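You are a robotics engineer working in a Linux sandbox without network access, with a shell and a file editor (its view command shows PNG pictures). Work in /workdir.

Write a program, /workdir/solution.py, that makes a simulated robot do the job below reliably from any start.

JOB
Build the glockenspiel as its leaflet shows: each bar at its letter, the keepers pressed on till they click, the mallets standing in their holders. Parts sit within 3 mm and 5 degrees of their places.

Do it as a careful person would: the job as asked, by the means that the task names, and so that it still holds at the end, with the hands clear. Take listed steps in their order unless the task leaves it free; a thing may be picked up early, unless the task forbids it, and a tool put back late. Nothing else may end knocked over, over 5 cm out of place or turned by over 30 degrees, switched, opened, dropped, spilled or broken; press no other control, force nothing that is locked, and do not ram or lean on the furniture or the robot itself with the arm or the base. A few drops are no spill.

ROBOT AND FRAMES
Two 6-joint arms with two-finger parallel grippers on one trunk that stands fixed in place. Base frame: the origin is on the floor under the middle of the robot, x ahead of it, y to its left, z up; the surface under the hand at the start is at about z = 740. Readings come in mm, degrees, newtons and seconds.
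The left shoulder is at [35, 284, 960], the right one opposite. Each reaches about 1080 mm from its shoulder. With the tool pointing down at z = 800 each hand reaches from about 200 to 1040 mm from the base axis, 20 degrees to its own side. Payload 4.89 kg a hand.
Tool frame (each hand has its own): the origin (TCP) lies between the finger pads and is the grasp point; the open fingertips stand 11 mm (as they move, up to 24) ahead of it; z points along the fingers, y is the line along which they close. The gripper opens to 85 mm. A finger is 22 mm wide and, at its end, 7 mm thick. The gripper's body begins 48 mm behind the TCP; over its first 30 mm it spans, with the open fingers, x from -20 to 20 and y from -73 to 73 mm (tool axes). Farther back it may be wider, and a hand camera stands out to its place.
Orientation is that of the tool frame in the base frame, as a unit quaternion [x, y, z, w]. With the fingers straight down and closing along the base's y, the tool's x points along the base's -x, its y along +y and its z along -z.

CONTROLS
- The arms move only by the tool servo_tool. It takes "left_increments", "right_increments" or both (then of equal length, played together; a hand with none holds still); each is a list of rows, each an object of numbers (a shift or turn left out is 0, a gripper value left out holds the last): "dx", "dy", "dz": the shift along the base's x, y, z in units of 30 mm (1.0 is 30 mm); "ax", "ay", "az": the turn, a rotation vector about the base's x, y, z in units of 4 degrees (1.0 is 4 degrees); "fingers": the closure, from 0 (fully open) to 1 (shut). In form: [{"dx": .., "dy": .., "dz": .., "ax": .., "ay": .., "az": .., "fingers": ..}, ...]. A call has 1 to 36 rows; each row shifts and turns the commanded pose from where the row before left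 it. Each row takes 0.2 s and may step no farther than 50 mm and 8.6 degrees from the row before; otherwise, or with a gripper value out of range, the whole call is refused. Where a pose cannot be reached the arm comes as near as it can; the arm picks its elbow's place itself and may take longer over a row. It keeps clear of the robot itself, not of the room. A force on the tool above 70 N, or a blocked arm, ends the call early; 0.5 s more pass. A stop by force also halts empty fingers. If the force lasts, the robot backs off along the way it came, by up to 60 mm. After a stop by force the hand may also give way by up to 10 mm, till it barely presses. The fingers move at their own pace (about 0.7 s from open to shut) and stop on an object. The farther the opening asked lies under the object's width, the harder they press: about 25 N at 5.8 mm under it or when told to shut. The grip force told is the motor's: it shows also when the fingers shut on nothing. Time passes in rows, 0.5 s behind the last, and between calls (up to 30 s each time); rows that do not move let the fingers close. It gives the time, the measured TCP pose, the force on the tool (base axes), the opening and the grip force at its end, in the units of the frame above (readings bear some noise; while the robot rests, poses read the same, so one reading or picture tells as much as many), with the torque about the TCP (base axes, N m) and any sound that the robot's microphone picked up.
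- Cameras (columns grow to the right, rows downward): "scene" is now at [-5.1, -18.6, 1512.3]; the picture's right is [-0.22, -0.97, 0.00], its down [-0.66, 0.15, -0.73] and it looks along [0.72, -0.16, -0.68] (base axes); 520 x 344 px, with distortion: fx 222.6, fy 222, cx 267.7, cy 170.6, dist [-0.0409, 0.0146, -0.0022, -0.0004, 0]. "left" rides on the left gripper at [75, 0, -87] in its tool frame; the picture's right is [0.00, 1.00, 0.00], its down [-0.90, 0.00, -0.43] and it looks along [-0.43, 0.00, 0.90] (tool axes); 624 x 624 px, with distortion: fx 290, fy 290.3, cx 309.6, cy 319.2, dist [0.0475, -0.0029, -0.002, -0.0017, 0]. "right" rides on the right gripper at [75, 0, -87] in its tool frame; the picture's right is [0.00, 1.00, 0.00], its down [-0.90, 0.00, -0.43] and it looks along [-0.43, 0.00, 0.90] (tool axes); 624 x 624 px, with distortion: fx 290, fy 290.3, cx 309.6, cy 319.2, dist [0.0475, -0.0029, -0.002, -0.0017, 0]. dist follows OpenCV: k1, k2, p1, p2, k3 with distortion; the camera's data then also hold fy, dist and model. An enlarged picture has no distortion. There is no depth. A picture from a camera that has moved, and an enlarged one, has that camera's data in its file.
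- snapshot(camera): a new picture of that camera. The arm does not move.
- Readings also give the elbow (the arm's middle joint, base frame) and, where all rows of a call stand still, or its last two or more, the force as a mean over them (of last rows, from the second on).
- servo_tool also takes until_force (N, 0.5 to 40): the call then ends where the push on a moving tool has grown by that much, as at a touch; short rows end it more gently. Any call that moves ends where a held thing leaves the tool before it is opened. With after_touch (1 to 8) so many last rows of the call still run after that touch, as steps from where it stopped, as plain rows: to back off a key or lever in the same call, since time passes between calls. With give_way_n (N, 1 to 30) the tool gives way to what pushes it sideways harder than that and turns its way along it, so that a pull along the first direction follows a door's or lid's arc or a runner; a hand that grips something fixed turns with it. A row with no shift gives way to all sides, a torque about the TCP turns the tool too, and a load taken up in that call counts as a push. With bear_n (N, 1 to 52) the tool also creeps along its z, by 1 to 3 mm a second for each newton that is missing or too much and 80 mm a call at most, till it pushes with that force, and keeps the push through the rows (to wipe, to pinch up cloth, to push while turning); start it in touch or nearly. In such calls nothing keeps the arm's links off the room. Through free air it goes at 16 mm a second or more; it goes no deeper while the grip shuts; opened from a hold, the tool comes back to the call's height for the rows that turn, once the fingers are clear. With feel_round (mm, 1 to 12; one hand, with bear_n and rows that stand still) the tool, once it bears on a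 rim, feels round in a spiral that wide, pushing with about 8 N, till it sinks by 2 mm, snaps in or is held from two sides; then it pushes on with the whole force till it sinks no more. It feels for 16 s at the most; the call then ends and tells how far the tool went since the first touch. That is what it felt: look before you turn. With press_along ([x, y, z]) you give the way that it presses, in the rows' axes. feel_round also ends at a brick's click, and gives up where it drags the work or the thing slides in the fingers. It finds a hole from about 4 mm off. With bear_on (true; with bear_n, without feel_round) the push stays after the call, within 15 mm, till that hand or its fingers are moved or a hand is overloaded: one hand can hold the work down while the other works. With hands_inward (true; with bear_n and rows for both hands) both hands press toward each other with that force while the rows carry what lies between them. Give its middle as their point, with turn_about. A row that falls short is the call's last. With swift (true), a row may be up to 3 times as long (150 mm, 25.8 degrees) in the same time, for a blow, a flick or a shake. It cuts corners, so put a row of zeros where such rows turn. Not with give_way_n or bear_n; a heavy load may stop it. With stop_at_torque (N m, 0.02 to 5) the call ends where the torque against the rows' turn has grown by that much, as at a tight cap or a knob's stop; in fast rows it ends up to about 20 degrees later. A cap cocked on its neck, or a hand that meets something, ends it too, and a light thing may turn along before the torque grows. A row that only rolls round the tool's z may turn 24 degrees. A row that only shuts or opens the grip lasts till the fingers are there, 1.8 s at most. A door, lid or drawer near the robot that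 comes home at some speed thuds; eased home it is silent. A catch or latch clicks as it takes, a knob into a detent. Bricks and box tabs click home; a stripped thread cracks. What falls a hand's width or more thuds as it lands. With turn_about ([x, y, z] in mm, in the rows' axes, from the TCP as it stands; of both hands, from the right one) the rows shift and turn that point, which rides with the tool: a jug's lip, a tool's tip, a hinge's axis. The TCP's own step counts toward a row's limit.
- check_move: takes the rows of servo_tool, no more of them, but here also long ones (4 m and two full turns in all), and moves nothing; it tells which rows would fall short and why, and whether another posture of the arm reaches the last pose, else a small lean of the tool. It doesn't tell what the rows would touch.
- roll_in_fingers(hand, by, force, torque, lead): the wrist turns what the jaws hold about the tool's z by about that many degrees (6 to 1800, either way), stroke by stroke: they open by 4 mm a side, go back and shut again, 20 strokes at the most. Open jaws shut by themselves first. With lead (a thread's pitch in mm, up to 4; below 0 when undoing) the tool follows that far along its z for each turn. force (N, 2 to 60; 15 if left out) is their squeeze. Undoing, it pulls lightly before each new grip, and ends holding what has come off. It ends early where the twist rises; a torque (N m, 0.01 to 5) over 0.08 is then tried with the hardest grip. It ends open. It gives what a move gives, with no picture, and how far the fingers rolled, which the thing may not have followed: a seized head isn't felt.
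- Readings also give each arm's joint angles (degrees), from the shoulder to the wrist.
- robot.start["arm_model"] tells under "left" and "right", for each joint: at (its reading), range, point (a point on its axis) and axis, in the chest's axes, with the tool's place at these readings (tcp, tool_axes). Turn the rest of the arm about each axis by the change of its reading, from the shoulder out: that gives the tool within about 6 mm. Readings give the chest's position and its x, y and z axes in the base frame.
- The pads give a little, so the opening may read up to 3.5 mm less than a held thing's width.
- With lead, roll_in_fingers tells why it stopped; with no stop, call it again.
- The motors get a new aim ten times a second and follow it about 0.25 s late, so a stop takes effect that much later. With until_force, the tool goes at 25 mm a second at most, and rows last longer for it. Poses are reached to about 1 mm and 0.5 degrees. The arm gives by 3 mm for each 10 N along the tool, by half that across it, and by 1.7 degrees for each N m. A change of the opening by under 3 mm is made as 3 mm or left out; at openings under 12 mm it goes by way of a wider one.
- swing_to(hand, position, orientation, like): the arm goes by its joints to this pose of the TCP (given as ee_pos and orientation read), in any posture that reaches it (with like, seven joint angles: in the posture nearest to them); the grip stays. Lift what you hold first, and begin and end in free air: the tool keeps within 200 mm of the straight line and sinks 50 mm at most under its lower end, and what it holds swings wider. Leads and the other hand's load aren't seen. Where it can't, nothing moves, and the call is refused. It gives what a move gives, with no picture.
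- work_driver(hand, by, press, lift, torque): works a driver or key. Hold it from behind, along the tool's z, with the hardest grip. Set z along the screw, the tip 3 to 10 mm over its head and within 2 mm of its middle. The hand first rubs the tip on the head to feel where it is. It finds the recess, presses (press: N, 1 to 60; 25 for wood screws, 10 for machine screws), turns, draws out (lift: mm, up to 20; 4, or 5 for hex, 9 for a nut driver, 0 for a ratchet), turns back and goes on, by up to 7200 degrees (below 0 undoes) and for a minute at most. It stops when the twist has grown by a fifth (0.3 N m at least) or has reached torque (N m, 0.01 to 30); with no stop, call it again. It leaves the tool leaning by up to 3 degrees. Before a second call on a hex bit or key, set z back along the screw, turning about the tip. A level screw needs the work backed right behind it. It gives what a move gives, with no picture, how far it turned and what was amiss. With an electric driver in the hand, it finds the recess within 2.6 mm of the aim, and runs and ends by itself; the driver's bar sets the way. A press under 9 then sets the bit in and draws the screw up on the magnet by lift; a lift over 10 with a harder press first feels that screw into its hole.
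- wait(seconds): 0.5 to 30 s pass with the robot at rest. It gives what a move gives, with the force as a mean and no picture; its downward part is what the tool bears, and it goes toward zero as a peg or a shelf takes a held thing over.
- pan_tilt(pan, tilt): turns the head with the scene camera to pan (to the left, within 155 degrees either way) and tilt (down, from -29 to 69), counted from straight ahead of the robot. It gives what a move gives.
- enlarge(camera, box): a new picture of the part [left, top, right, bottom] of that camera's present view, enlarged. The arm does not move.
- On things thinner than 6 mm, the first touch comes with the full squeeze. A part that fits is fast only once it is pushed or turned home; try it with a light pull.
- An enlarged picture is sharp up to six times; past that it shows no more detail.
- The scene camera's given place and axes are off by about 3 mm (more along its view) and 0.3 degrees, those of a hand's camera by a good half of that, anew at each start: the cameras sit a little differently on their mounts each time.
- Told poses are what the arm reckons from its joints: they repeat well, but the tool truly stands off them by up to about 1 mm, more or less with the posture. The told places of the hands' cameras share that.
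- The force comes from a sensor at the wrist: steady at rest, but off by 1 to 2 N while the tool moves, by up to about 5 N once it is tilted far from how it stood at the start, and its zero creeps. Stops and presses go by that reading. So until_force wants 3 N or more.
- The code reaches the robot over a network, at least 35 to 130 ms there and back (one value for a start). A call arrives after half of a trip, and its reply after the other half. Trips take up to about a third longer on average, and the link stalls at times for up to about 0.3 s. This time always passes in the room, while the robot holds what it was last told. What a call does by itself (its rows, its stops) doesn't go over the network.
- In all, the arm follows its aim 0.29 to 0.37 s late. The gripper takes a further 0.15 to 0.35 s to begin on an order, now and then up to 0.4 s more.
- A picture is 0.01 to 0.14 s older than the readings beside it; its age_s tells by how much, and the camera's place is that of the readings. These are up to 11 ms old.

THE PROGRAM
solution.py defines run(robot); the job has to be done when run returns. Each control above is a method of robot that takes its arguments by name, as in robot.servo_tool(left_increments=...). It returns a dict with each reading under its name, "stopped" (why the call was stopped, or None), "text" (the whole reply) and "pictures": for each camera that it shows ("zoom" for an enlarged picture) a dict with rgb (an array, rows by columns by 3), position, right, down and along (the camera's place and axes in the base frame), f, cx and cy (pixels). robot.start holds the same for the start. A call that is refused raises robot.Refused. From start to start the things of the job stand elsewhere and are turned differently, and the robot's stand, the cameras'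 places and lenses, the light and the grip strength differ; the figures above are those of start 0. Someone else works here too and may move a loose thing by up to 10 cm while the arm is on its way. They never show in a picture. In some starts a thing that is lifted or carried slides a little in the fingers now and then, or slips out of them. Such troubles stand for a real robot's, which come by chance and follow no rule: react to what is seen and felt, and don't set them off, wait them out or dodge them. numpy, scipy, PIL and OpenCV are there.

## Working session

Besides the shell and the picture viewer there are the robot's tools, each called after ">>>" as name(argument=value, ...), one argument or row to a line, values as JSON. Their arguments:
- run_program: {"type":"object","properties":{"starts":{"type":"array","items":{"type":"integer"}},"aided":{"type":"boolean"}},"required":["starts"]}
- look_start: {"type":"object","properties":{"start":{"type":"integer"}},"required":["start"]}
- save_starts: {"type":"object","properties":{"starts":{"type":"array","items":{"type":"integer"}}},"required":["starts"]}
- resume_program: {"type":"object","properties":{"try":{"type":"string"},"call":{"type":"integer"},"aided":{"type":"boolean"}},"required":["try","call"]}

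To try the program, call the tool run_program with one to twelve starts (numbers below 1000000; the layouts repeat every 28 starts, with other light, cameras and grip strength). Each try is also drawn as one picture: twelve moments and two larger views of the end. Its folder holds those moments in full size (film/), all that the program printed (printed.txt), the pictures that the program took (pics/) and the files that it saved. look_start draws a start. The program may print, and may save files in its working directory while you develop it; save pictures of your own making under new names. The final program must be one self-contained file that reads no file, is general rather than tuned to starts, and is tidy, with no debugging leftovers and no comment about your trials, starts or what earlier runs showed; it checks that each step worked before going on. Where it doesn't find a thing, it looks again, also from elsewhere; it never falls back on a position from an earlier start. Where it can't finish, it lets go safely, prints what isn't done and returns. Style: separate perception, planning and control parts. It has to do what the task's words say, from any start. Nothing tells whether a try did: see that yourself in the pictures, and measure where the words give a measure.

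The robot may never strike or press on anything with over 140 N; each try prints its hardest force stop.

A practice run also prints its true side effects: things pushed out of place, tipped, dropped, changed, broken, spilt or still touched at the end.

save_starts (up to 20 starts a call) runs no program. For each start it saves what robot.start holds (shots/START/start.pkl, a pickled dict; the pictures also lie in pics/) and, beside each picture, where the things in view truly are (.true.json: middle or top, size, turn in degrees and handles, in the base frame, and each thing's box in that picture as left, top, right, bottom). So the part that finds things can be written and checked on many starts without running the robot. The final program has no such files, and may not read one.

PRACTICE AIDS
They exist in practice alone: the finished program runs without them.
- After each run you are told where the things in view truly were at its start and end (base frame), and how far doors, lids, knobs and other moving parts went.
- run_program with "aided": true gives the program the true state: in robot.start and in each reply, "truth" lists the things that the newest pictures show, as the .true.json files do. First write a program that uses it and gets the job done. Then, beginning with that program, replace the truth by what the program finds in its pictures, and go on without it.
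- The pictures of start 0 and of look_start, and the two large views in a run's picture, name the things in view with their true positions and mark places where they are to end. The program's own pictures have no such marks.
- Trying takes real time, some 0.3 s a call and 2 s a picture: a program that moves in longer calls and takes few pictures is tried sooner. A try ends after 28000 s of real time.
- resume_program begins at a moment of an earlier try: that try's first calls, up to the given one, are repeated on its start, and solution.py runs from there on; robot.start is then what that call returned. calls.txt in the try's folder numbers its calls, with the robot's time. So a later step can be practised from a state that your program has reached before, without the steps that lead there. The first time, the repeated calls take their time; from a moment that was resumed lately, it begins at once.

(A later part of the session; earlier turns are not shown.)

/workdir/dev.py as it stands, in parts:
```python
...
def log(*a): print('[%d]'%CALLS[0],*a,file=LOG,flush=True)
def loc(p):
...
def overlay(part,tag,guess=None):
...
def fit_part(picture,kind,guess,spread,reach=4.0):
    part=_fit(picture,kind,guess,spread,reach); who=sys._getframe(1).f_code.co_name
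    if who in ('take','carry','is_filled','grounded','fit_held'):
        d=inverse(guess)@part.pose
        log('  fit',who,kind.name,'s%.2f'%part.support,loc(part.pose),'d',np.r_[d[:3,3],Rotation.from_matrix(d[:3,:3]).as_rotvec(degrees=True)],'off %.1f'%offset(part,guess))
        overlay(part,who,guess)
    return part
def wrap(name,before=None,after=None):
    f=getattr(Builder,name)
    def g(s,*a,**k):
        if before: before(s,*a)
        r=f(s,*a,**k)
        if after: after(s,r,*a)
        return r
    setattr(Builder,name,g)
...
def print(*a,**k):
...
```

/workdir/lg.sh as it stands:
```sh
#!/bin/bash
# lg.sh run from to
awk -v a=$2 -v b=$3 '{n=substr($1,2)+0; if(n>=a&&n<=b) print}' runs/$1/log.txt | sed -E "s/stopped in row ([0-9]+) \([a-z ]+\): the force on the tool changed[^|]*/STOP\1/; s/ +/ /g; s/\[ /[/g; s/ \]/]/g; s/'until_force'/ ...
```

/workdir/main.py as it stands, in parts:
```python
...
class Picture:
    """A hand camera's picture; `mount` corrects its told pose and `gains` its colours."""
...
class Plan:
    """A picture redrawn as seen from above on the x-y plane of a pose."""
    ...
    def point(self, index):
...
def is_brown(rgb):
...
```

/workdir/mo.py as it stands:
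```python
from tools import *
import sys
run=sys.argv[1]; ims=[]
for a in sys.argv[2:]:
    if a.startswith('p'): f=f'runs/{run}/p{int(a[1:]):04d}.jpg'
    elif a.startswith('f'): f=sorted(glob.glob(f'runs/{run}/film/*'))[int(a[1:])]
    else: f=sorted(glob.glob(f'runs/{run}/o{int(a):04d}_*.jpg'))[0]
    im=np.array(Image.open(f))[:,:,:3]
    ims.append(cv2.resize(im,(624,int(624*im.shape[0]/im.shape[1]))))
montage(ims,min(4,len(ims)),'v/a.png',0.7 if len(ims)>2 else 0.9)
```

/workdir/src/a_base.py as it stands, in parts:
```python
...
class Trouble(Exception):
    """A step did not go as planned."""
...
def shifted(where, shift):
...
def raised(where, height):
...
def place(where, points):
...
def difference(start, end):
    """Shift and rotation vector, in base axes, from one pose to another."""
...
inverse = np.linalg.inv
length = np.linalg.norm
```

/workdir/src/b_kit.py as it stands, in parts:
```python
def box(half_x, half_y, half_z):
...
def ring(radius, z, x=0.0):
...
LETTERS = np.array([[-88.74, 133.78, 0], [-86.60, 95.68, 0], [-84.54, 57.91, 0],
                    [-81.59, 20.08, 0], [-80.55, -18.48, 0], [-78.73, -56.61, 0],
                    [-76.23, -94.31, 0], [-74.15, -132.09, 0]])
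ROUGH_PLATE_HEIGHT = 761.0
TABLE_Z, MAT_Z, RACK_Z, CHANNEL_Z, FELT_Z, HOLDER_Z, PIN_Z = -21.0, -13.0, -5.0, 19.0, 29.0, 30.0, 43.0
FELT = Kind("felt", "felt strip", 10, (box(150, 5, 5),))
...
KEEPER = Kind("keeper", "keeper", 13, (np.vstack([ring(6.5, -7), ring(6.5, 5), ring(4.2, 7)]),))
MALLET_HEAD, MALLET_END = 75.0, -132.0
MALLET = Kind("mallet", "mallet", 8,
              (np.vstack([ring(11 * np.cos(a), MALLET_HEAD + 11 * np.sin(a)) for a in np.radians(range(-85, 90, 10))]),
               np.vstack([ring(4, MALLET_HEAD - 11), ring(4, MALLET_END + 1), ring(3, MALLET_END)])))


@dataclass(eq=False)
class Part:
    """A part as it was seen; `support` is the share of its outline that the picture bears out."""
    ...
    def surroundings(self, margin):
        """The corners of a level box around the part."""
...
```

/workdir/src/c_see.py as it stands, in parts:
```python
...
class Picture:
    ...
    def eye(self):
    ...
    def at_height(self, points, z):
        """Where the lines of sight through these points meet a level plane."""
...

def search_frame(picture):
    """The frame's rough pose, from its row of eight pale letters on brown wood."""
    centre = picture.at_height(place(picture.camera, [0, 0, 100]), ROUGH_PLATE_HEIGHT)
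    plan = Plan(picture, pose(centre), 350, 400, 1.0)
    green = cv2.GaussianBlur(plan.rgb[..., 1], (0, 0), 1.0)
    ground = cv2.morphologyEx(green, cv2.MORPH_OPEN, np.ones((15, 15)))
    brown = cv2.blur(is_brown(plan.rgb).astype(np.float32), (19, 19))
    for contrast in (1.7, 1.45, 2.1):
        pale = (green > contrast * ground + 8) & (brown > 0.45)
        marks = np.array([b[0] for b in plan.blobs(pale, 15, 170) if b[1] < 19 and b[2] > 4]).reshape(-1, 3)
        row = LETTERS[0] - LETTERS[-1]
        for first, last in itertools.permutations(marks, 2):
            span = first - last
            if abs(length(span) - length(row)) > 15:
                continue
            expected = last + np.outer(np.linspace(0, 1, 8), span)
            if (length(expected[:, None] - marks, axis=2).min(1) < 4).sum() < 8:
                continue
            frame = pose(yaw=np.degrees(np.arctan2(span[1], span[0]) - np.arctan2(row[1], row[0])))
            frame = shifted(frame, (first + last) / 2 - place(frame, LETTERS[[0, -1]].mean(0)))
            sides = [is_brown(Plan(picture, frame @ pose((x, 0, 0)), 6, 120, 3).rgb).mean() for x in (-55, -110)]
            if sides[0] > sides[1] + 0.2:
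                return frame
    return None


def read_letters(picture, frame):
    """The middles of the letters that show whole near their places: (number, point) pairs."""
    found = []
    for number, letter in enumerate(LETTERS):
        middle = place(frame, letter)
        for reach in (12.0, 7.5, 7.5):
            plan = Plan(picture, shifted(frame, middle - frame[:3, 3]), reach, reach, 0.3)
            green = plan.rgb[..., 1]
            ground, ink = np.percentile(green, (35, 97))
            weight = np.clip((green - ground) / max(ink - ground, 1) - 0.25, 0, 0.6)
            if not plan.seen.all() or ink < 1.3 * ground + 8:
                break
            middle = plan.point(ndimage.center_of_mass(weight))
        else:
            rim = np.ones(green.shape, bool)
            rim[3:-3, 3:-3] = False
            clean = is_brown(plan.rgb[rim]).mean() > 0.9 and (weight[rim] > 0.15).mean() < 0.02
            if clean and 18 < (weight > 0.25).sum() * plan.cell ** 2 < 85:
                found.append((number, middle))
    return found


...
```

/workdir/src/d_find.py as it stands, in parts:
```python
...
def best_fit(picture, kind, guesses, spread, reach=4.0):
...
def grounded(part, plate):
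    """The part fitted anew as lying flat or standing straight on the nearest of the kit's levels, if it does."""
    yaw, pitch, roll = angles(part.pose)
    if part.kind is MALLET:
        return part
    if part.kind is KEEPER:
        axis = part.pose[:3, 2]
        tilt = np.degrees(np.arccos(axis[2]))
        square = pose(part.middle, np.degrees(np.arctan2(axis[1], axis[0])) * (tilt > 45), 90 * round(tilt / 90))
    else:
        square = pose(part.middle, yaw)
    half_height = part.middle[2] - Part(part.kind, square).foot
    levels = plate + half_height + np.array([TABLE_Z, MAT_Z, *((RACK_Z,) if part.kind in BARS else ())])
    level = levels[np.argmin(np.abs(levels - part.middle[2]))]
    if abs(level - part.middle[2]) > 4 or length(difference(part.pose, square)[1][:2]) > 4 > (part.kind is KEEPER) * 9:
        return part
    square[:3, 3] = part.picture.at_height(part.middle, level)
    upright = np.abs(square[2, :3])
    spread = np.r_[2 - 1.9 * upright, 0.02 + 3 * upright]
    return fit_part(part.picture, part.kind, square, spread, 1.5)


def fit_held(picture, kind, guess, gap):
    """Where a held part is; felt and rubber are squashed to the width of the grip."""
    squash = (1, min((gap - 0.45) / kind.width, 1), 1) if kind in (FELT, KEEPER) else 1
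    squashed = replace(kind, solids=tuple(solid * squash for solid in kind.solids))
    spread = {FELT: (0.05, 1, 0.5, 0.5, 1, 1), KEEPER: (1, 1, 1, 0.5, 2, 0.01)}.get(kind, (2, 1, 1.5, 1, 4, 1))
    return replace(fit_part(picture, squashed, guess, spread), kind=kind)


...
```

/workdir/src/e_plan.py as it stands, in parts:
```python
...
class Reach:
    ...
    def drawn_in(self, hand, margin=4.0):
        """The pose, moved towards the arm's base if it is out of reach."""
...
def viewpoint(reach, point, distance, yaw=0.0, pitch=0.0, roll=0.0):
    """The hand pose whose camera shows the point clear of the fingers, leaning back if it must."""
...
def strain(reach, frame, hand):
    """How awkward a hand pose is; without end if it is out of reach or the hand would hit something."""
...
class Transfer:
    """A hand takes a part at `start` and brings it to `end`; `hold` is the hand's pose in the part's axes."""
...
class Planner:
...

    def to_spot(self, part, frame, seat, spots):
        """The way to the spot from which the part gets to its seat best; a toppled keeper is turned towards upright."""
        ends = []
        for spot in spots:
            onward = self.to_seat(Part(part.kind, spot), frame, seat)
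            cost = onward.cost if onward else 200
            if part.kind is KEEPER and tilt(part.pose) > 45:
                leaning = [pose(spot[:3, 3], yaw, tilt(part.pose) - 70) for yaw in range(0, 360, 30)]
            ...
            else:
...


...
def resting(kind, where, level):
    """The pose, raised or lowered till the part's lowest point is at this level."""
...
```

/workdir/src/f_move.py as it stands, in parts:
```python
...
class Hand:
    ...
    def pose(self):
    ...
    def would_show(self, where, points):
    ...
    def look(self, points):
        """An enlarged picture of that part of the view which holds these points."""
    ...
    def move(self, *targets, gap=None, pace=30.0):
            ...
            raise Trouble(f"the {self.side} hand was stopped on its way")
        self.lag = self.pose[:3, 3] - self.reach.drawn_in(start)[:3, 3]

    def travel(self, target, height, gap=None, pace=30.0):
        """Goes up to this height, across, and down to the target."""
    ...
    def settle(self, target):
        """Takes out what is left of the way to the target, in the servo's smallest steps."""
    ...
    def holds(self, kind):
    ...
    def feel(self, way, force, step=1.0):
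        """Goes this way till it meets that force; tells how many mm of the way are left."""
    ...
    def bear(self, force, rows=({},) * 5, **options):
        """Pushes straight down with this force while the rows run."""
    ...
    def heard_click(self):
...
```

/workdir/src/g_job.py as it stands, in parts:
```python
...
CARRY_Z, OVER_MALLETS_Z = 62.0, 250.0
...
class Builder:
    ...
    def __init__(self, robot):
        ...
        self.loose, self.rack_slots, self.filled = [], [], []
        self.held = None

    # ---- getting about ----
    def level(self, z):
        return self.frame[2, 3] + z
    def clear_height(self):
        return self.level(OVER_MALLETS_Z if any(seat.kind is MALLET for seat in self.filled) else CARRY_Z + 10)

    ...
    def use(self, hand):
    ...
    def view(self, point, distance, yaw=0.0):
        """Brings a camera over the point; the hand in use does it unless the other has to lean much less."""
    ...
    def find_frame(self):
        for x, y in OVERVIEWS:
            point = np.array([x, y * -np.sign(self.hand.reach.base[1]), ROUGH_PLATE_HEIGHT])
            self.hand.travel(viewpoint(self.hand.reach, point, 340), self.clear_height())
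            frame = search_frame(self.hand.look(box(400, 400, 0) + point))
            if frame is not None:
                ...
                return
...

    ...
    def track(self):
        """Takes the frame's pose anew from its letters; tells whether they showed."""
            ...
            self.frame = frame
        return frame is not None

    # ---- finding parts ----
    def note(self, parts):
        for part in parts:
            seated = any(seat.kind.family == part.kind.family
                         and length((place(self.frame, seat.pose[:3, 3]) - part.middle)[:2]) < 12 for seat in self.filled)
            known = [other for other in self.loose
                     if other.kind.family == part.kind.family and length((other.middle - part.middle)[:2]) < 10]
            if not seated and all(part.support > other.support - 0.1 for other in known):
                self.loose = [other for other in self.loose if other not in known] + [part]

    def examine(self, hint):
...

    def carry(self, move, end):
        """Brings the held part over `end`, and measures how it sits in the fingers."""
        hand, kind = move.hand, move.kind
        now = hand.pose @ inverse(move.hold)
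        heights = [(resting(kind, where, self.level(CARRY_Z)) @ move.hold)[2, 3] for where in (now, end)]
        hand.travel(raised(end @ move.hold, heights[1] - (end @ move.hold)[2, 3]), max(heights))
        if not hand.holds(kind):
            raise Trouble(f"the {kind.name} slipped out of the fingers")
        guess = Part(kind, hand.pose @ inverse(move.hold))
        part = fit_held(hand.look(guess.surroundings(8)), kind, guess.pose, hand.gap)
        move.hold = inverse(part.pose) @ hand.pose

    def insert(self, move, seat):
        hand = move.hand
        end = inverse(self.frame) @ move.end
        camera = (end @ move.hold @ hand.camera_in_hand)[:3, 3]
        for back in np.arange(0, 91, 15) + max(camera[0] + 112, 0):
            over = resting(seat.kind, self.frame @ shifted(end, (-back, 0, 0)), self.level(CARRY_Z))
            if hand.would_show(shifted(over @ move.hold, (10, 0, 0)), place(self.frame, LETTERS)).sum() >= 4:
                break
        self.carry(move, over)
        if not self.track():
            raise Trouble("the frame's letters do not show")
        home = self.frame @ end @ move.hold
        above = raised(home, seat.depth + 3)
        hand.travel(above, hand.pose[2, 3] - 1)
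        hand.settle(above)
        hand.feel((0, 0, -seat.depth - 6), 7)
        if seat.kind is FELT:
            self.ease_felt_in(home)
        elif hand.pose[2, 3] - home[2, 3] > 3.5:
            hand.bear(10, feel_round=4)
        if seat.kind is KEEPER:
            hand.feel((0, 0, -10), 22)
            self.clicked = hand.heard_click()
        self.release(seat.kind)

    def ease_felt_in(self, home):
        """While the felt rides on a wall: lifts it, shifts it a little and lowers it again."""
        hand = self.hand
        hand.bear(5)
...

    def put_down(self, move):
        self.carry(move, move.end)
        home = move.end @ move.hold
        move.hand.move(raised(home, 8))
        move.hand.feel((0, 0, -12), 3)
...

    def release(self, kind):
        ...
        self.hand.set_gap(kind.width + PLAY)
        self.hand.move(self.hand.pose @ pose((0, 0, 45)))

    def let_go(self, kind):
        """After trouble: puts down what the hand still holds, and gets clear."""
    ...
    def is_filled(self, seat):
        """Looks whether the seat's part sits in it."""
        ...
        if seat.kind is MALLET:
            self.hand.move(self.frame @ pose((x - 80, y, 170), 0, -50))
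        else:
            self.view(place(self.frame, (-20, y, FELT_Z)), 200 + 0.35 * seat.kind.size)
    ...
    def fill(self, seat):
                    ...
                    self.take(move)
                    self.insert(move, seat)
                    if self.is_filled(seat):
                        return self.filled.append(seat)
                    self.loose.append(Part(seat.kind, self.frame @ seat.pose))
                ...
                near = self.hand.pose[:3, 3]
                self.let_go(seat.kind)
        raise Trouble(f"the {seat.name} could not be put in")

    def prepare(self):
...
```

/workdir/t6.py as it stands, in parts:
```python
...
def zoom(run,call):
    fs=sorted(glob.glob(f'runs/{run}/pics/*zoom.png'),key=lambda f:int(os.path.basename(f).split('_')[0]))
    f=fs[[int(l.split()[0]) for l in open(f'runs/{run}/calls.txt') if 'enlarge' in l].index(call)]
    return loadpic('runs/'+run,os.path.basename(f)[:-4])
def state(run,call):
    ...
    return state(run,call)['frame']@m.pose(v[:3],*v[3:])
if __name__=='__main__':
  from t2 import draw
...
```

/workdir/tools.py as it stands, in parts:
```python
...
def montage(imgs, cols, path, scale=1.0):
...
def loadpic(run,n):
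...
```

```bash
cd /workdir && python3 mk.py && cat > t7.py <<'EOF'
from t6 import *
import sys
run='018_start0'
en=[int(l.split()[0]) for l in open(f'runs/{run}/calls.txt') if 'enlarge' in l]
fs=sorted(glob.glob(f'runs/{run}/pics/*zoom.png'),key=lambda f:int(os.path.basename(f).split('_')[0]))
def P(call):
    f=fs[len(fs)-len(en)+en.index(call)]
    return m.Picture(loadpic('runs/'+run,os.path.basename(f)[:-4]),*state(run,call)['cal']['right'])
if __name__=='__main__':
  for call in (498,485,453):
    picture=P(call); frame=state(run,call)['frame']; ims=[]
    for number, letter in enumerate(m.LETTERS):
        middle = m.place(frame, letter)
        for reach in (12.0, 7.5, 7.5):
            plan = m.Plan(picture, m.shifted(frame, middle - frame[:3, 3]), reach, reach, 0.3)
            green = plan.rgb[..., 1]
            ground, ink = np.percentile(green, (35, 97))
            weight = np.clip((green - ground) / max(ink - ground, 1) - 0.25, 0, 0.6)
            ims.append(cv2.resize(np.clip(plan.rgb,0,255).astype(np.uint8),(120,120)))
            if not plan.seen.all() or ink < 1.3 * ground + 8:
                print(call,number,'break',reach,plan.seen.all(),ground,ink); break
            middle = plan.point(m.ndimage.center_of_mass(weight))
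        else:
            rim = np.ones(green.shape, bool); rim[3:-3, 3:-3] = False
            print(call,number,m.is_brown(plan.rgb[rim]).mean(),(weight[rim] > 0.15).mean(),(weight > 0.25).sum() * plan.cell ** 2, m.place(m.inverse(frame),middle)-letter)
        while len(ims)%3: ims.append(ims[-1]*0)
    montage(ims,12,f'v/l{call}.png')
EOF
python3 t7.py
```

```text
498 0 break 12.0 False 0.0 0.0
498 1 break 12.0 False 0.0 0.0
498 2 break 12.0 False 0.0 0.0
498 3 break 12.0 False 0.0 0.0
498 4 break 12.0 False 35.0209846496582 170.32817993164062
498 5 break 12.0 False 38.75312042236328 175.49122009277343
498 6 break 12.0 False 42.176483154296875 183.274267578125
498 7 1.0 0.0 40.32 [0.17 0.07 0.  ]
485 0 break 12.0 False 0.0 0.0
485 1 break 12.0 False 0.0 0.0
485 2 break 12.0 False 50.27394104003906 161.8921173095703
485 3 1.0 0.0 37.44 [0.14 0.33 0.  ]
485 4 0.8854166666666666 0.0 44.19 [0.17 0.33 0.  ]
485 5 0.8038194444444444 0.0 43.739999999999995 [0.25 0.19 0.  ]
485 6 0.90625 0.0 58.949999999999996 [0.21 0.11 0.  ]
485 7 0.8975694444444444 0.0 40.589999999999996 [0.22 0.05 0.  ]
453 0 break 12.0 False 0.0 0.0
453 1 break 12.0 False 49.751243591308594 160.84278564453123
453 2 0.9375 0.0 50.85 [-0.21 -0.16  0.  ]
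453 3 0.9097222222222222 0.06770833333333333 40.14 [0.32 0.28 0.  ]
453 4 0.8940972222222222 0.0 44.28 [-0.16 -0.17  0.  ]
453 5 0.8159722222222222 0.0 44.55 [-0.13 -0.27  0.  ]
453 6 0.9253472222222222 0.0 57.78 [-0.14 -0.32  0.  ]
453 7 0.8888888888888888 0.0 40.86 [-0.18 -0.33  0.  ]
```

```bash
cd /workdir && nproc && python3 - <<'EOF'
import re
def sub(f,a,b,n=1):
    s=open(f).read(); assert s.count(a)>=1,(f,a); open(f,'w').write(s.replace(a,b))
f='src/c_see.py'
sub(f,'''            green = plan.rgb[..., 1]
            ground, ink = np.percentile(green, (35, 97))
            weight = np.clip((green - ground) / max(ink - ground, 1) - 0.25, 0, 0.6)
            if not plan.seen.all() or ink < 1.3 * ground + 8:
                break
''','''            if plan.seen.mean() < 0.7:
                break
            green = plan.rgb[..., 1]
            ground, ink = np.percentile(green[plan.seen], (35, 97))
            if ink < 1.3 * ground + 8:
                break
            weight = np.clip((green - ground) / (ink - ground) - 0.25, 0, 0.6)
''')
sub(f,'''            clean = is_brown(plan.rgb[rim]).mean() > 0.9 and (weight[rim] > 0.15).mean() < 0.02
            if clean and 18''','''            clean = is_brown(plan.rgb[rim]).mean() > 0.72 and (weight[rim] > 0.15).mean() < 0.02
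            if clean and plan.seen.all() and 18''')
sub(f,'''def search_frame(picture):
    """The frame's rough pose, from its row of eight pale letters on brown wood."""
    centre = picture.at_height(place(picture.camera, [0, 0, 100]), ROUGH_PLATE_HEIGHT)''','''def search_frame(picture, plate):
    """The frame's rough pose, from its row of eight pale letters on brown wood at about this height."""
    centre = picture.at_height(place(picture.camera, [0, 0, 100]), plate)''')
f='src/d_find.py'
sub(f,'''    if abs(level - part.middle[2]) > 4 or length(difference(part.pose, square)[1][:2]) > 4 > (part.kind is KEEPER) * 9:
''','''    askew = part.kind is not KEEPER and length(difference(part.pose, square)[1][:2]) > 4
    if askew or abs(level - part.middle[2]) > 4:
''')
sub(f,'''    spread = {FELT: (0.05, 1, 0.5, 0.5, 1, 1), KEEPER: (1, 1, 1, 0.5, 2, 0.01)}.get(kind, (2, 1, 1.5, 1, 4, 1))
    return replace(fit_part(picture, squashed, guess, spread), kind=kind)
''','''    spread = {FELT: (0.05, 1, 0.5, 0.5, 1, 1), KEEPER: (1, 1, 1, 0.5, 0.5, 0.01)}.get(kind, (2, 1, 1.5, 1, 4, 1))
    return replace(fit_part(picture, squashed, guess, spread), kind=kind)


def fit_mallet_end(picture, guess):
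    """Where a held mallet is, the height of its lower end being known."""
    guesses = [guess @ pose(pitch=pitch) for pitch in (0, -3, 3, -6, 6)]
    return replace(best_fit(picture, MALLET_FOOT, guesses, (0.5, 1, 0.02, 1, 3, 0.01)), kind=MALLET)
''')
f='src/b_kit.py'
sub(f,'''ring(3, MALLET_END)])))
''','''ring(3, MALLET_END)])))
MALLET_FOOT = replace(MALLET, solids=(np.minimum(MALLET.solids[1], (4, 4, MALLET_END + 25)),))
''')
f='src/f_move.py'
sub(f,'''        self.lag = self.pose[:3, 3] - self.reach.drawn_in(start)[:3, 3]
''','')
f='src/g_job.py'
s=open(f).read()
a=s.index('    def carry(self'); b=s.index('    def ease_felt_in')
s=s[:a]+'''    def carry(self, move, end):
        """Brings the held part over `end`."""
        hand, kind = move.hand, move.kind
        now = hand.pose @ inverse(move.hold)
        heights = [(resting(kind, where, self.level(CARRY_Z)) @ move.hold)[2, 3] for where in (now, end)]
        hand.travel(raised(end @ move.hold, heights[1] - (end @ move.hold)[2, 3]), max(heights))
        if not hand.holds(kind):
            raise Trouble(f"the {kind.name} slipped out of the fingers")

    def measure_hold(self, move):
        hand = move.hand
        guess = Part(move.kind, hand.pose @ inverse(move.hold))
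        part = fit_held(hand.look(guess.surroundings(8)), move.kind, guess.pose, hand.gap)
        move.hold = inverse(part.pose) @ hand.pose

    def sight(self, move, end):
        """Holds the part where the camera also shows the frame's letters, and measures both."""
        hand = move.hand
        camera = (end @ move.hold @ hand.camera_in_hand)[:3, 3]
        for back in np.arange(0, 91, 15) + max(camera[0] + 112, 0):
            over = resting(move.kind, self.frame @ shifted(end, (-back, 0, 0)), self.level(CARRY_Z))
            if hand.would_show(shifted(over @ move.hold, (10, 0, 0)), place(self.frame, LETTERS)).sum() >= 4:
                break
        self.carry(move, over)
        self.measure_hold(move)
        if not self.track():
            raise Trouble("the frame's letters do not show")

    def sight_mallet(self, move, end):
        """Stands the mallet on the plate before the holders, and measures where its end is."""
        hand = move.hand
        self.carry(move, self.frame @ shifted(end, (-60 - end[0, 3], 0, 0)))
        hand.move(raised(hand.pose, 25 - CARRY_Z))
        hand.feel((0, 0, -40), 3, step=1.5)
        if not hand.reading["stopped"]:
            raise Trouble("the mallet does not meet the plate")
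        if not self.track():
            raise Trouble("the frame's letters do not show")
        guess = Part(MALLET_FOOT, resting(MALLET, hand.pose @ inverse(move.hold), self.level(0)))
        part = fit_mallet_end(hand.look(guess.surroundings(20)), guess.pose)
        move.hold = inverse(part.pose) @ hand.pose
        hand.move(raised(hand.pose, HOLDER_Z + 12))

    def insert(self, move, seat):
        hand = move.hand
        end = inverse(self.frame) @ move.end
        (self.sight_mallet if seat.kind is MALLET else self.sight)(move, end)
        home = self.frame @ end @ move.hold
        above = raised(home, seat.depth + 3)
        hand.travel(above, hand.pose[2, 3] - 1)
        hand.settle(above)
        hand.feel((0, 0, -seat.depth - 6), 4 if seat.kind is MALLET else 7)
        if seat.kind is FELT:
            self.ease_felt_in(home)
        elif hand.pose[2, 3] - home[2, 3] > (seat.depth - 5 if seat.kind is MALLET else 3.5):
            hand.bear(10, feel_round=4)
        if seat.kind is MALLET:
            self.clearance = OVER_MALLETS_Z
        clicked = seat.kind is KEEPER and (hand.heard_click() or self.press(22) or self.press(30))
        self.release(seat.kind)
        return clicked

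    def press(self, force):
        """Presses down; tells whether something clicked."""
        self.hand.bear(force)
        return self.hand.heard_click()

    def press_keeper(self, seat):
        """Presses the seat's keeper with the shut fingertips; tells whether it is home."""
        top = self.frame @ seat.pose @ pose((0, 0, 7))
        move = self.planner.to_press(self.frame, top)
        self.use(move.hand)
        self.hand.travel(raised(move.end, 8), self.clear_height(), gap=0)
        self.hand.settle(raised(move.end, 8))
        self.hand.feel((0, 0, -10), 5)
        home = self.press(35) or self.hand.pose[2, 3] - move.end[2, 3] < 0.8
        self.hand.move(raised(self.hand.pose, 20))
        return home

'''+s[b:]
s=s.replace('''        self.carry(move, move.end)
        home =''','''        self.carry(move, move.end)
        self.measure_hold(move)
        home =''')
s=s.replace('''        self.held = None

    # ---- getting''','''        self.held = None
        self.clearance = CARRY_Z + 10

    # ---- getting''')
s=s.replace('''self.level(OVER_MALLETS_Z if any(seat.kind is MALLET for seat in self.filled) else CARRY_Z + 10)''','self.level(self.clearance)')
s=s.replace('''ROUGH_PLATE_HEIGHT])
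            self.hand.travel(viewpoint(self.hand.reach, point, 340), self.clear_height())
            frame = search_frame(self.hand.look(box(400, 400, 0) + point))''','''self.level(0)])
            self.hand.travel(viewpoint(self.hand.reach, point, max(340, self.clearance + 140)), self.clear_height())
            frame = search_frame(self.hand.look(box(400, 400, 0) + point), self.level(0))''')
s=s.replace('''        return frame is not None

''','''        return frame is not None

    def check_frame(self):
        """Looks whether the frame stands where it did, and seeks it if not."""
        for _ in range(3):
            self.view(place(self.frame, LETTERS.mean(0)), 260)
            if self.track():
                return
            self.find_frame()
        raise Trouble("the frame's letters do not show")

''')
s=s.replace("self.hand.pose @ pose((0, 0, 45)))","self.hand.pose @ pose((0, 0, 60 if kind is MALLET else 40)))")
s=s.replace('''            self.hand.move(self.frame @ pose((x - 80, y, 170), 0, -50))
''','''            self.view(place(self.frame, (x - 25, y + 50, 100)), 260)
''')
s=s.replace('''                    self.insert(move, seat)
                    if self.is_filled(seat):
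''','''                    clicked = self.insert(move, seat)
                    if self.is_filled(seat) and (seat.kind is not KEEPER or clicked or self.press_keeper(seat)):
''')
s=s.replace('''                self.let_go(seat.kind)
        raise''','''                self.let_go(seat.kind)
                self.check_frame()
        raise''')
open(f,'w').write(s)
sub('src/e_plan.py','''    def to_spot(self''','''    def to_press(self, frame, top):
        """The hand and its pose for pressing with the shut fingertips on a keeper's top."""
        ways = [(strain(hand.reach, frame, end), hand, end) for hand in self.hands for pitch in range(0, -31, -5)
                for end in [top @ pose(pitch=pitch) @ pose((9 * (pitch < 0), 0, 0))]]
        cost, hand, end = min(ways, key=first)
        return Transfer(cost, hand, KEEPER, np.eye(4), end, end)

    def to_spot(self''')
sub('dev.py',"'grounded','fit_held')","'grounded','fit_held','sight_mallet')")
sub('dev.py',"def wrap(name","""_fme=fit_mallet_end
def fit_mallet_end(picture,guess):
    part=_fme(picture,guess); d=inverse(guess)@part.pose
    log('  fit end s%.2f'%part.support,loc(part.pose),'d',np.r_[d[:3,3],Rotation.from_matrix(d[:3,:3]).as_rotvec(degrees=True)],'tip',loc(part.pose@pose((0,0,MALLET_END)))[:3])
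    overlay(replace(part,kind=MALLET_FOOT),'end',guess); return part
def wrap(name""")
EOF
python3 mk.py e0.py 018_start0 454 && python3 -c "import main"
```

```text
2
```

>>> resume_program(
  try="018_start0",
  call=454,
  aided=true,
)

```text
start 0: the program ran to its end; ended at 1033 s after 142 calls; force stops 2, the hardest at 89 N; side effects: none; picture: runs/019_start0/film.png
truly, at the start (base frame, mm): felt strip middle [763.0, -264.0, 753.0], turned -90.0 degrees; mallet middle [652.0, -243.0, 761.0], turned 0.0 degrees; felt strip middle [726.0, -264.0, 753.0], turned -90.0 degrees; mallet middle [687.0, -275.0, 761.0], turned 180.0 degrees; low c note bar middle [829.0, 23.0, 758.0], turned 0.0 degrees; d note bar middle [886.0, -551.0, 758.0], turned 0.0 degrees; e note bar middle [943.0, 23.0, 758.0], turned 0.0 degrees; f note bar middle [772.0, -551.0, 758.0], turned 0.0 degrees; g note bar middle [772.0, 23.0, 758.0], turned 0.0 degrees; a note bar middle [943.0, -551.0, 758.0], turned 0.0 degrees; b note bar middle [886.0, 23.0, 758.0], turned 0.0 degrees; high c note bar middle [829.0, -551.0, 758.0], turned 0.0 degrees; rubber keeper middle [708.0, -49.0, 755.0], turned -90.0 degrees; rubber keeper middle [731.0, -452.0, 755.0], turned 2.0 degrees; rubber keeper middle [668.0, -6.0, 755.0], turned -90.0 degrees; rubber keeper middle [668.0, -522.0, 755.0], turned -90.0 degrees
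truly, at the end (base frame, mm): felt strip middle [842.0, -244.0, 785.0], turned -87.0 degrees; mallet middle [911.0, -425.0, 869.0], turned 23.0 degrees; felt strip middle [939.0, -243.0, 785.0], turned -92.0 degrees; mallet middle [950.0, -355.0, 795.0], turned -25.0 degrees; low c note bar middle [889.0, -110.0, 792.0], turned -89.0 degrees; d note bar middle [888.0, -148.0, 792.0], turned 91.0 degrees; e note bar middle [889.0, -185.0, 792.0], turned -89.0 degrees; f note bar middle [889.0, -223.0, 792.0], turned 91.0 degrees; g note bar middle [890.0, -261.0, 792.0], turned 91.0 degrees; a note bar middle [890.0, -299.0, 792.0], turned 91.0 degrees; b note bar middle [891.0, -337.0, 792.0], turned -89.0 degrees; high c note bar middle [892.0, -376.0, 792.0], turned 91.0 degrees; rubber keeper middle [931.0, -148.0, 802.0], turned -90.0 degrees; rubber keeper middle [928.0, -224.0, 802.0], turned 2.0 degrees; rubber keeper middle [929.0, -186.0, 802.0], turned -90.0 degrees; rubber keeper middle [926.0, -262.0, 802.0], turned -89.0 degrees
keeper of high C: the fingers missed the keeper
far mallet: it does not sit right
near mallet: the right hand was stopped on its way
near mallet: it is out of reach
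near mallet: the right hand was stopped on its way
near mallet: it is out of reach
near mallet: it is out of reach
near mallet: it is out of reach
near mallet: it is out of reach
Stopped: the near mallet could not be put in
Not done: near mallet
```

```bash
cd /workdir && ./lg.sh 019_start0 470 600 300; ls runs/019_start0 | tr '\n' ' '
```

```text
[470] fit grounded keeper s0.9 [-185.1 300.7 -5.9 -0.1 0. -0.] d [-0.0 -0. 0.0 -0. 0. 0.3] off 0.0
[470] examine keeper [-184.8 300.6 -5.7] s0.9 -> [-185.1 300.7 -5.9 -0.1 0. -0.]
[470] take right cost 0 [-185.1 300.7 -10.4 -0.1 0. -0.] -> [31.2 -133. 36.7 -0. -0. 0.]
[472] fit take keeper s0.9 [-185.2 300.7 -5.8 -0.1 0.0 -0.] d [-0.0 -0.0 0.1 -0. 0.0 -0.0] off 0.0
[475] r 16 {uf: 5} [-184.8 300.8 -10.4 -0.1 -0.1 0.1] F [0.3 0.4 0.4] T [-0.6 0.4 0.2] gap 20.0 0.1 
[476] r 1 {} [-184.8 300.8 -10.5 -0.1 -0.1 0.1] F [0.4 0.3 0.8] T [-0.4 0.6 0.2] gap 11.2 24.8 
[477] r 4 {uf: 12} [-185.0 300.8 5.4 -0.1 -0.1 0.1] F [0.1 0.3 -0.3] T [-0.6 0.3 0.] gap 11.2 24.9 
[479] fit fit_held keeper s0.8 [-38.4 -134.3 70.9 -0.1 0.1 -0.] d [-0.5 -1.1 1.5 0. 0.1 -0.] off 1.2
[480] track True [890.2 -244.0 760.4 0.4]
[483] r 15 {uf: 7} [31.9 -131.6 37.8 -0.1 -0.1 0.1] F [0.2 0.2 2.] T [-0.5 0.5 0.3] gap 12.8 25.4 STOP15
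[484] r 5 {'bear_n': 22} [32.1 -131.9 35.1 -0.2 -0.4 -0.] F [-4.9 0.4 18.9] T [-0.4 2.3 -0.3] gap 12.8 25.1 heard: snap
[485] r 1 {} [32.1 -131.9 34.9 -0.2 -0.4 -0.] F [0.6 0.1 0.6] T [-0.2 1. 0.1] gap 20.0 0.0 
[486] lag [-0.3 0.1 -10.6] spare 52 55 [-6.0, 60.1, 0.0, 41.9, 102.4, 90.0, -6.2]
[488] track True [890.5 -243.8 760.3 0.4]
[489] fit is_filled keeper s0.9 [31.0 -132.7 42.3 -0.0 0.0 -0.0] d [-0.1 0.2 1.1 -0.0 0.0 -0.0] off 0.4
[489] SEAT far mallet t 815.8
[491] examine mallet [-237.7 -23.1 -1.6] s0.8 -> [-237.0 -22.0 -0.7 -90.2 91.2 -0.]
[491] take right cost 23 [-237.0 -19.4 -3.7 -90.2 41.2 -0.] -> [25.0 -180.7 129.4 -0. -50. 0.]
[493] fit take mallet s0.5 [-237.4 -22.2 -1.4 -90.4 91.1 -0.0] d [0.6 -0.3 0.1 0.1 -0.1 -0.] off 0.7
[495] r 16 {uf: 5} [-236.9 -18.6 -4.5 -90.1 41.1 0.1] F [2.6 -1.3 0.5] T [0.6 3.3 2.9] gap 14.7 0.2 
[497] r 1 {} [-237.1 -19.8 -4.7 -90.1 41.1 0.1] F [2.6 -1.2 0.7] T [0.2 3.4 3.] gap 7.7 24.4 
[498] r 4 {uf: 12} [-237.2 -19.8 11.7 -90.3 41.0 0.2] F [2.2 -1.1 -0.4] T [1.1 2.9 2.3] gap 7.7 24.8 
[502] r 27 {uf: 3} [-56.7 -180.3 130.9 0.0 -49.8 0.0] F [1.1 -2.6 -0.3] T [2.5 -0.5 2.9] gap 7.7 24.5 STOP19
[503] track True [890.5 -244.2 760.5 0.4]
[504] fit end s0.6 [-59.9 -181.0 132.0 -0.1 -0.4 -0.1] d [0.0 -1.0 0. -0.3 -0.6 -0.] tip [-59.0 -181.2 0.0]
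[508] r 36 {uf: 4} [25.1 -179.7 130.7 0.0 -49.6 -0.0] F [1.4 -2.3 0.] T [2.4 -0.6 2.7] gap 7.7 24.4 STOP36
[509] r 1 {} [26.1 -179.9 130.8 0.0 -49.6 -0.0] F [0.4 -2.2 -0.8] T [2.3 -0.2 2.5] gap 14.7 0.1 
[512] track True [890.4 -243.7 761. 0.4]
[513] fit is_filled mallet s0.2 [20.0 -182.1 133.1 0. -0.8 0.4] d [-1.9 -1.4 1.1 0.4 -0.8 0.] off 3.6
[513] PRINT far mallet: it does not sit right
[515] track True [890.8 -243.7 760.7 0.4]
[517] examine mallet [21.5 -180.7 132.2] s1.0 -> None
[519] examine mallet [-202.6 -6.5 -1.3] s0.8 -> [-202.3 -7.1 -0.8 89.4 90.8 -0.]
[519] take right cost 23 [-202.3 -9.7 -3.9 89.4 40.8 -0.] -> [25.0 -180.7 129.4 -0. -50. 0.]
[521] fit take mallet s0.5 [-202.4 -6.8 -1.2 89.6 90.7 0.] d [0.3 0.1 0.3 -0.1 -0.0 0.] off 0.6
[523] r 16 {uf: 5} [-202.7 -8.9 -3.4 89.4 41.0 0.1] F [-2. -1. 0.4] T [1.9 -2.5 2.1] gap 14.7 0.0 
[525] r 1 {} [-202.6 -8.9 -4.6 89.5 40.5 0.] F [-1.8 -0.6 0.4] T [1.6 -2.5 1.9] gap 7.7 25.0 
[526] r 4 {uf: 12} [-202.7 -9.2 11.1 89.5 40.5 0.] F [-2. -0.5 -0.7] T [0.5 -2.6 1.9] gap 7.7 24.8 
[530] r 27 {uf: 3} [-56.1 -180.6 128.9 0.0 -50.3 -0.1] F [0.8 -2.6 0.1] T [2.4 -0.4 2.8] gap 7.7 24.9 STOP20
[531] track True [890.7 -244.2 760.7 0.4]
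[532] fit end s0.6 [-59.4 -180.8 132.0 0.1 -0.9 -0.2] d [0.0 -0.6 0. -0.0 -0.7 -0.] tip [-57.3 -181.3 0.0]
[539] r 36 {uf: 4} [25.1 -180.3 161.2 0.0 -49.4 0.1] F [-2.2 -2.2 -0.1] T [2.9 0.2 2.6] gap 7.7 24.5 STOP4
[540] r 5 {'bear_n': 10, 'feel_round': 4} [23.3 -181.1 159.9 1.4 -50.0 0.1] F [-1.4 -2. 7.1] T [2.7 -1.3 2.6] gap 7.7 25.2 the right tool went since the first touch: [-1.7, -1.1, -1.5]
[541] r 1 {} [23.8 -181.4 160.0 1.4 -50.2 0.1] F [1. -2.3 -1.2] T [2.5 -0.1 2.5] gap 14.7 0.0 
[542] lag [0.5 1.0 -6.0] spare 283 282 [-14.2, 33.8, 0.0, 98.3, 180.4, 77.3, -10.6]
[544] track True [891.0 -244.1 760.5 0.6]
[545] fit is_filled mallet s0.7 [27.8 -184.2 130.9 -0.0 2.2 1.3] d [5.8 -3.5 -1.0 1.3 2.2 0.] off 8.0
[545] SEAT near mallet t 942.4
[555] examine mallet [183.3 -46.6 -9.5] s0.5 -> [74.1 -107.0 -9.8 63.7 91.7 0.]
[555] take right cost 278 [74.1 -107.1 -13.8 63.7 1.7 0.] -> [-130. -19.8 -8.4 90. -2. 0.]
[556] r 27 {} [58.2 -114.7 95.8 64.1 11.0 -1.9] F [1.2 1.6 1.2] T [-1.2 0.8 0.] gap 14.7 0.2 stops so far: 1, the hardest at 89 N | stopped in row 27 (right hand): the force on the tool passed its limit at 89 N (the readings are from after the stop); the commanded pose is now the measured one
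[556] PRINT near mallet: the right hand was stopped on its way
[557] r 22 {} [-47.3 0.8 250.2 -1.0 -4.2 0.3] F [0.5 -0.3 0.1] T [0.5 0.7 0.1] gap 14.7 0.1 stops so far: 1, the hardest at 89 N
[557] lag [9.6 0.4 0.2] spare 65 77 [3.0, 41.3, 0.0, 50.2, 95.8, 89.9, 3.5]
[558] track True [891.0 -243.9 760.5 0.6]
[559] r 2 {} [3.5 -20.9 251.2 -0.5 -0.2 -0.3] F [-0.3 0.6 1.] T [-0.8 -0.5 0.1] gap 14.7 0.0 stops so far: 1, the hardest at 89 N
[561] r 7 {} [102.7 -60.8 236.2 -0.0 -23.5 3.1] F [0.8 -0.8 0.4] T [1.1 1.4 0.7] gap 14.7 0.1 stops so far: 1, the hardest at 89 N
[562] examine mallet [184.4 -48.2 -7.6] s0.5 -> [76.7 -107.7 -8.2 63.4 93.3 -0.0]
[562] PRINT near mallet: it is out of reach
[563] r 8 {} [-56.8 -0.0 249.6 -0.6 0.1 -0.2] F [0.5 0.4 0.5] T [-0.5 0.6 0.1] gap 14.7 0.0 stops so far: 1, the hardest at 89 N
[564] track True [890.3 -243.7 761.0 0.6]
[565] r 3 {} [3.6 -20.2 250.8 -0.5 -0. 0.3] F [0.2 0.5 0.3] T [-0.8 0.3 0.1] gap 14.7 0.1 stops so far: 1, the hardest at 89 N
[567] r 6 {} [118.5 -61.2 241.1 -0.2 -19.9 2.2] F [0. -0.7 0.3] T [0.8 0.3 0.4] gap 14.7 0.1 stops so far: 1, the hardest at 89 N
[568] examine mallet [184.9 -50.5 -10.0] s0.5 -> [75.1 -107.0 -10.4 61.9 91.3 0.]
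[568] take right cost 295 [75.1 -107.1 -14.4 61.9 1.3 0.] -> [-130. -19.8 -8.4 90. -2. 0.]
[569] r 27 {} [63.6 -113.5 98.0 61.9 8.4 -2.5] F [-0.4 0.5 4.2] T [-2.4 0.3 -0.2] gap 14.7 0.0 stops so far: 2, the hardest at 89 N | stopped in row 27 (right hand): the force on the tool passed its limit at 75 N (the readings are from after the stop); the commanded pose is now the measured one
[569] PRINT near mallet: the right hand was stopped on its way
[570] r 21 {} [-51.4 0.4 248.5 -0.5 -2.1 0.1] F [0.3 0.1 0.5] T [-0.1 0.5 0.] gap 14.7 0.1 stops so far: 2, the hardest at 89 N
[570] lag [5.4 0.0 -1.4] spare 65 72 [3.1, 42.1, 0.0, 48.4, 92.7, 90.0, 2.9]
[571] track True [890.9 -244.1 760.5 0.6]
[572] r 3 {} [4.3 -19.9 250.0 -0.6 0. 0.3] F [0. 0.1 0.5] T [-0.4 0. 0.1] gap 14.7 0.1 stops so far: 2, the hardest at 89 N
[574] r 6 {} [117.7 -61.2 241.8 -0.3 -19.7 2.3] F [0.3 -0.5 0.3] T [0.7 0.6 0.4] gap 14.7 0.0 stops so far: 2, the hardest at 89 N
[575] examine mallet [184.8 -50.4 -11.6] s0.5 -> [74.2 -106.3 -8.3 61.4 93.0 -0.0]
[575] PRINT near mallet: it is out of reach
[576] r 8 {} [-57.2 0.2 249.7 -0.6 -0.2 -0.3] F [0.4 0.2 0.5] T [-0.1 0.5 0.2] gap 14.7 0.1 stops so far: 2, the hardest at 89 N
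[577] track True [890.9 -244.0 760.6 0.6]
[578] r 3 {} [4.6 -19.8 249.9 -0.6 0.2 0.2] F [-0.5 0.5 0.3] T [-0.9 -0.6 0.1] gap 14.7 0.1 stops so far: 2, the hardest at 89 N
[580] r 6 {} [118.1 -61.0 242.7 -0.0 -19.8 2.4] F [0.5 -0.4 -0.2] T [0.6 0.6 0.3] gap 14.7 0.0 stops so far: 2, the hardest at 89 N
[581] examine mallet [184.7 -50.7 -9.0] s0.5 -> [74.2 -106.9 -10.0 61.6 92.0 -0.]
[581] PRINT near mallet: it is out of reach
[582] r 8 {} [-56.5 -0.4 249.7 -0.9 -0.2 -0.1] F [0.2 -0.1 0.2] T [0.2 0.4 0.] gap 14.7 0.1 stops so far: 2, the hardest at 89 N
[583] track True [890.9 -243.9 760.4 0.6]
[584] r 3 {} [4.2 -19.7 249.9 -0.5 -0.1 -0.1] F [0.1 0.4 0.3] T [-0.7 0.1 0.1] gap 14.7 0.0 stops so far: 2, the hardest at 89 N
[586] r 6 {} [117.1 -61.8 241.5 -0.0 -19.6 2.6] F [1.1 -0.9 0.4] T [1.1 2. 0.5] gap 14.7 0.0 stops so far: 2, the hardest at 89 N
[587] examine mallet [184.1 -51.1 -11.3] s0.5 -> [74.1 -106.5 -7.2 61.3 93.3 -0.0]
[587] PRINT near mallet: it is out of reach
[588] r 8 {} [-56.8 0.1 249.7 -0.5 -0.1 -0.1] F [0.3 -0.2 0.5] T [0.5 0.4 0.1] gap 14.7 0.1 stops so far: 2, the hardest at 89 N
[589] track True [891.2 -243.9 760.5 0.6]
[590] r 3 {} [3.5 -20.0 250.6 -0.5 -0.1 -0.1] F [0.2 0.4 0.4] T [-0.7 0.4 -0.1] gap 14.7 0.1 stops so far: 2, the hardest at 89 N
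[592] r 6 {} [117.1 -62.0 242.3 -0.4 -19.4 2.6] F [0.6 -0.2 0.5] T [0.3 1. 0.3] gap 14.7 0.1 stops so far: 2, the hardest at 89 N
[593] examine mallet [183.3 -51.5 -10.2] s0.5 -> [73.5 -106.5 -6.3 61.1 94.2 -0.0]
[593] PRINT near mallet: it is out of reach
[594] r 8 {} [-56.8 1.2 249.7 -0.8 -0.3 0.2] F [0.1 0.3 0.2] T [-0.4 0.2 0.1] gap 14.7 0.1 stops so far: 2, the hardest at 89 N
[595] track True [891.1 -243.8 760.5 0.6]
[595] PRINT Stopped: the near mallet could not be put in
[596] r 19 {} [-413.7 -231.8 259.4 -0.3 0.3 -0.1] F [0.2 0. 0.7] T [-0.1 0.3 0.2] gap 0.0 19.3 stops so far: 2, the hardest at 89 N
[596] PRINT Not done: near mallet
calls.txt film film.png log.txt o0458_grounded.jpg o0460_take.jpg o0470_grounded.jpg o0472_take.jpg o0479_fit_held.jpg o0489_is_filled.jpg o0493_take.jpg o0504_end.jpg o0513_is_filled.jpg o0521_take.jpg o0532_end.jpg o0545_is_filled.jpg p0458.jpg p0458.pkl p0460.jpg p0460.pkl p0466.jpg p0466.pkl p0468.jpg p0468.pkl p0470.jpg p0470.pkl p0472.jpg p0472.pkl p0479.jpg p0479.pkl p0480.jpg p0480.pkl p0488.jpg p0488.pkl p0489.jpg p0489.pkl p0491.jpg p0491.pkl p0493.jpg p0493.pkl p0503.jpg p0503.pkl p0504.jpg p0504.pkl p0512.jpg p0512.pkl p0513.jpg p0513.pkl p0515.jpg p0515.pkl p0517.jpg p0517.pkl p0519.jpg p0519.pkl p0521.jpg p0521.pkl p0531.jpg p0531.pkl p0532.jpg p0532.pkl p0544.jpg p0544.pkl p0545.jpg p0545.pkl p0547.jpg p0547.pkl p0549.jpg p0549.pkl p0551.jpg p0551.pkl p0553.jpg p0553.pkl p0555.jpg p0555.pkl p0558.jpg p0558.pkl p0560.jpg p0560.pkl p0562.jpg p0562.pkl p0564.jpg p0564.pkl p0566.jpg p0566.pkl p0568.jpg p0568.pkl p0571.jpg p0571.pkl p0573.jpg p0573.pkl p0575.jpg p0575.pkl p0577.jpg p0577.pkl p0579.jpg p0579.pkl p0581.jpg p0581.pkl p0583.jpg p0583.pkl p0585.jpg p0585.pkl p0587.jpg p0587.pkl p0589.jpg p0589.pkl p0591.jpg p0591.pkl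 p0593.jpg p0593.pkl p0595.jpg p0595.pkl pics printed.txt solution.py start.pkl state_456.pkl state_489.pkl state_545.pkl 
```

View /workdir/runs/019_start0/film.png

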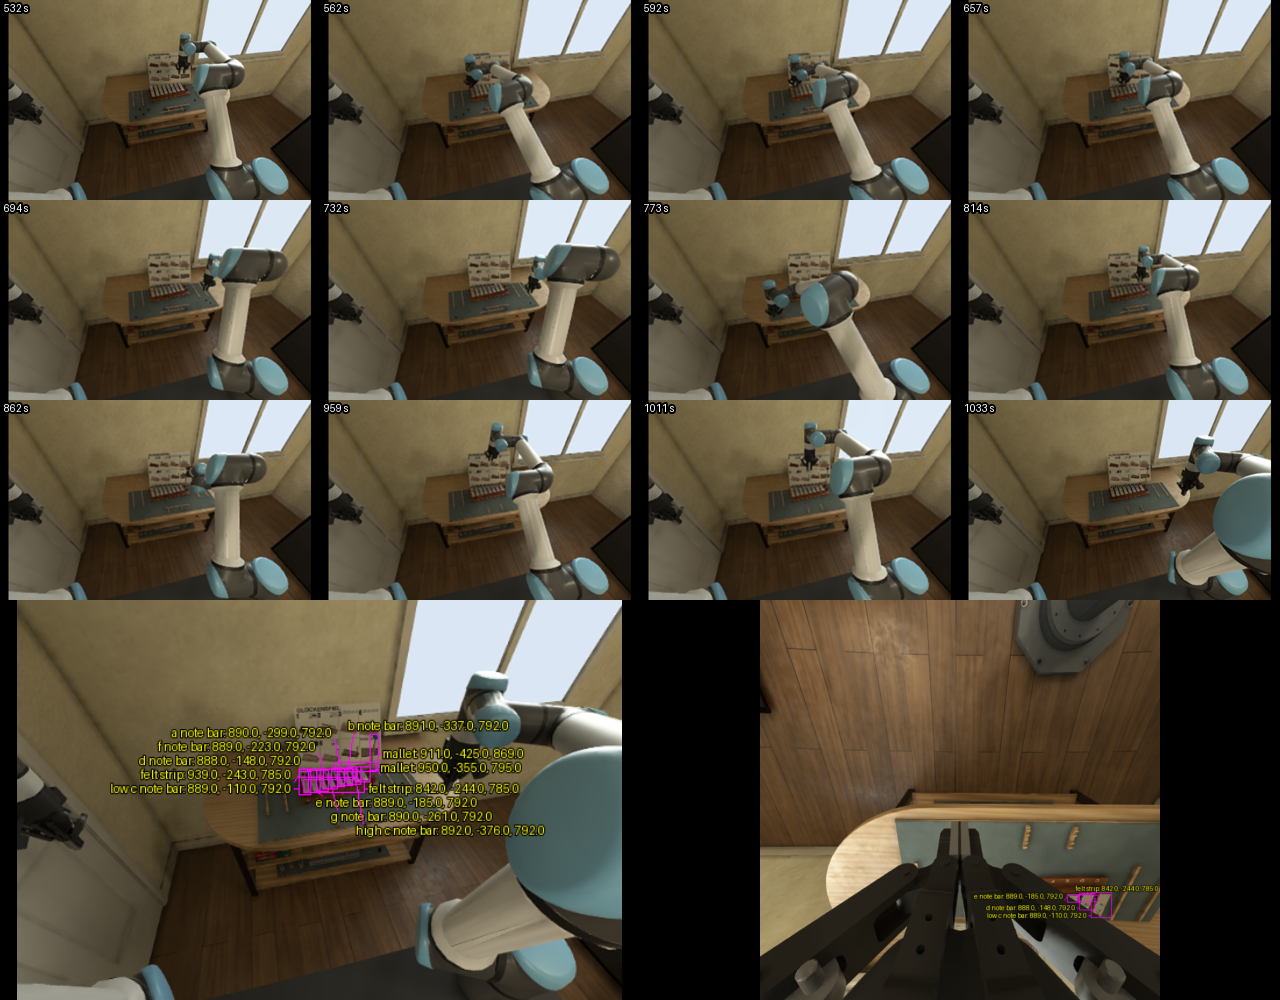

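```bash
cd /workdir && python3 mo.py 019_start0 504 513 545 p555
```

```text
(no output)
```

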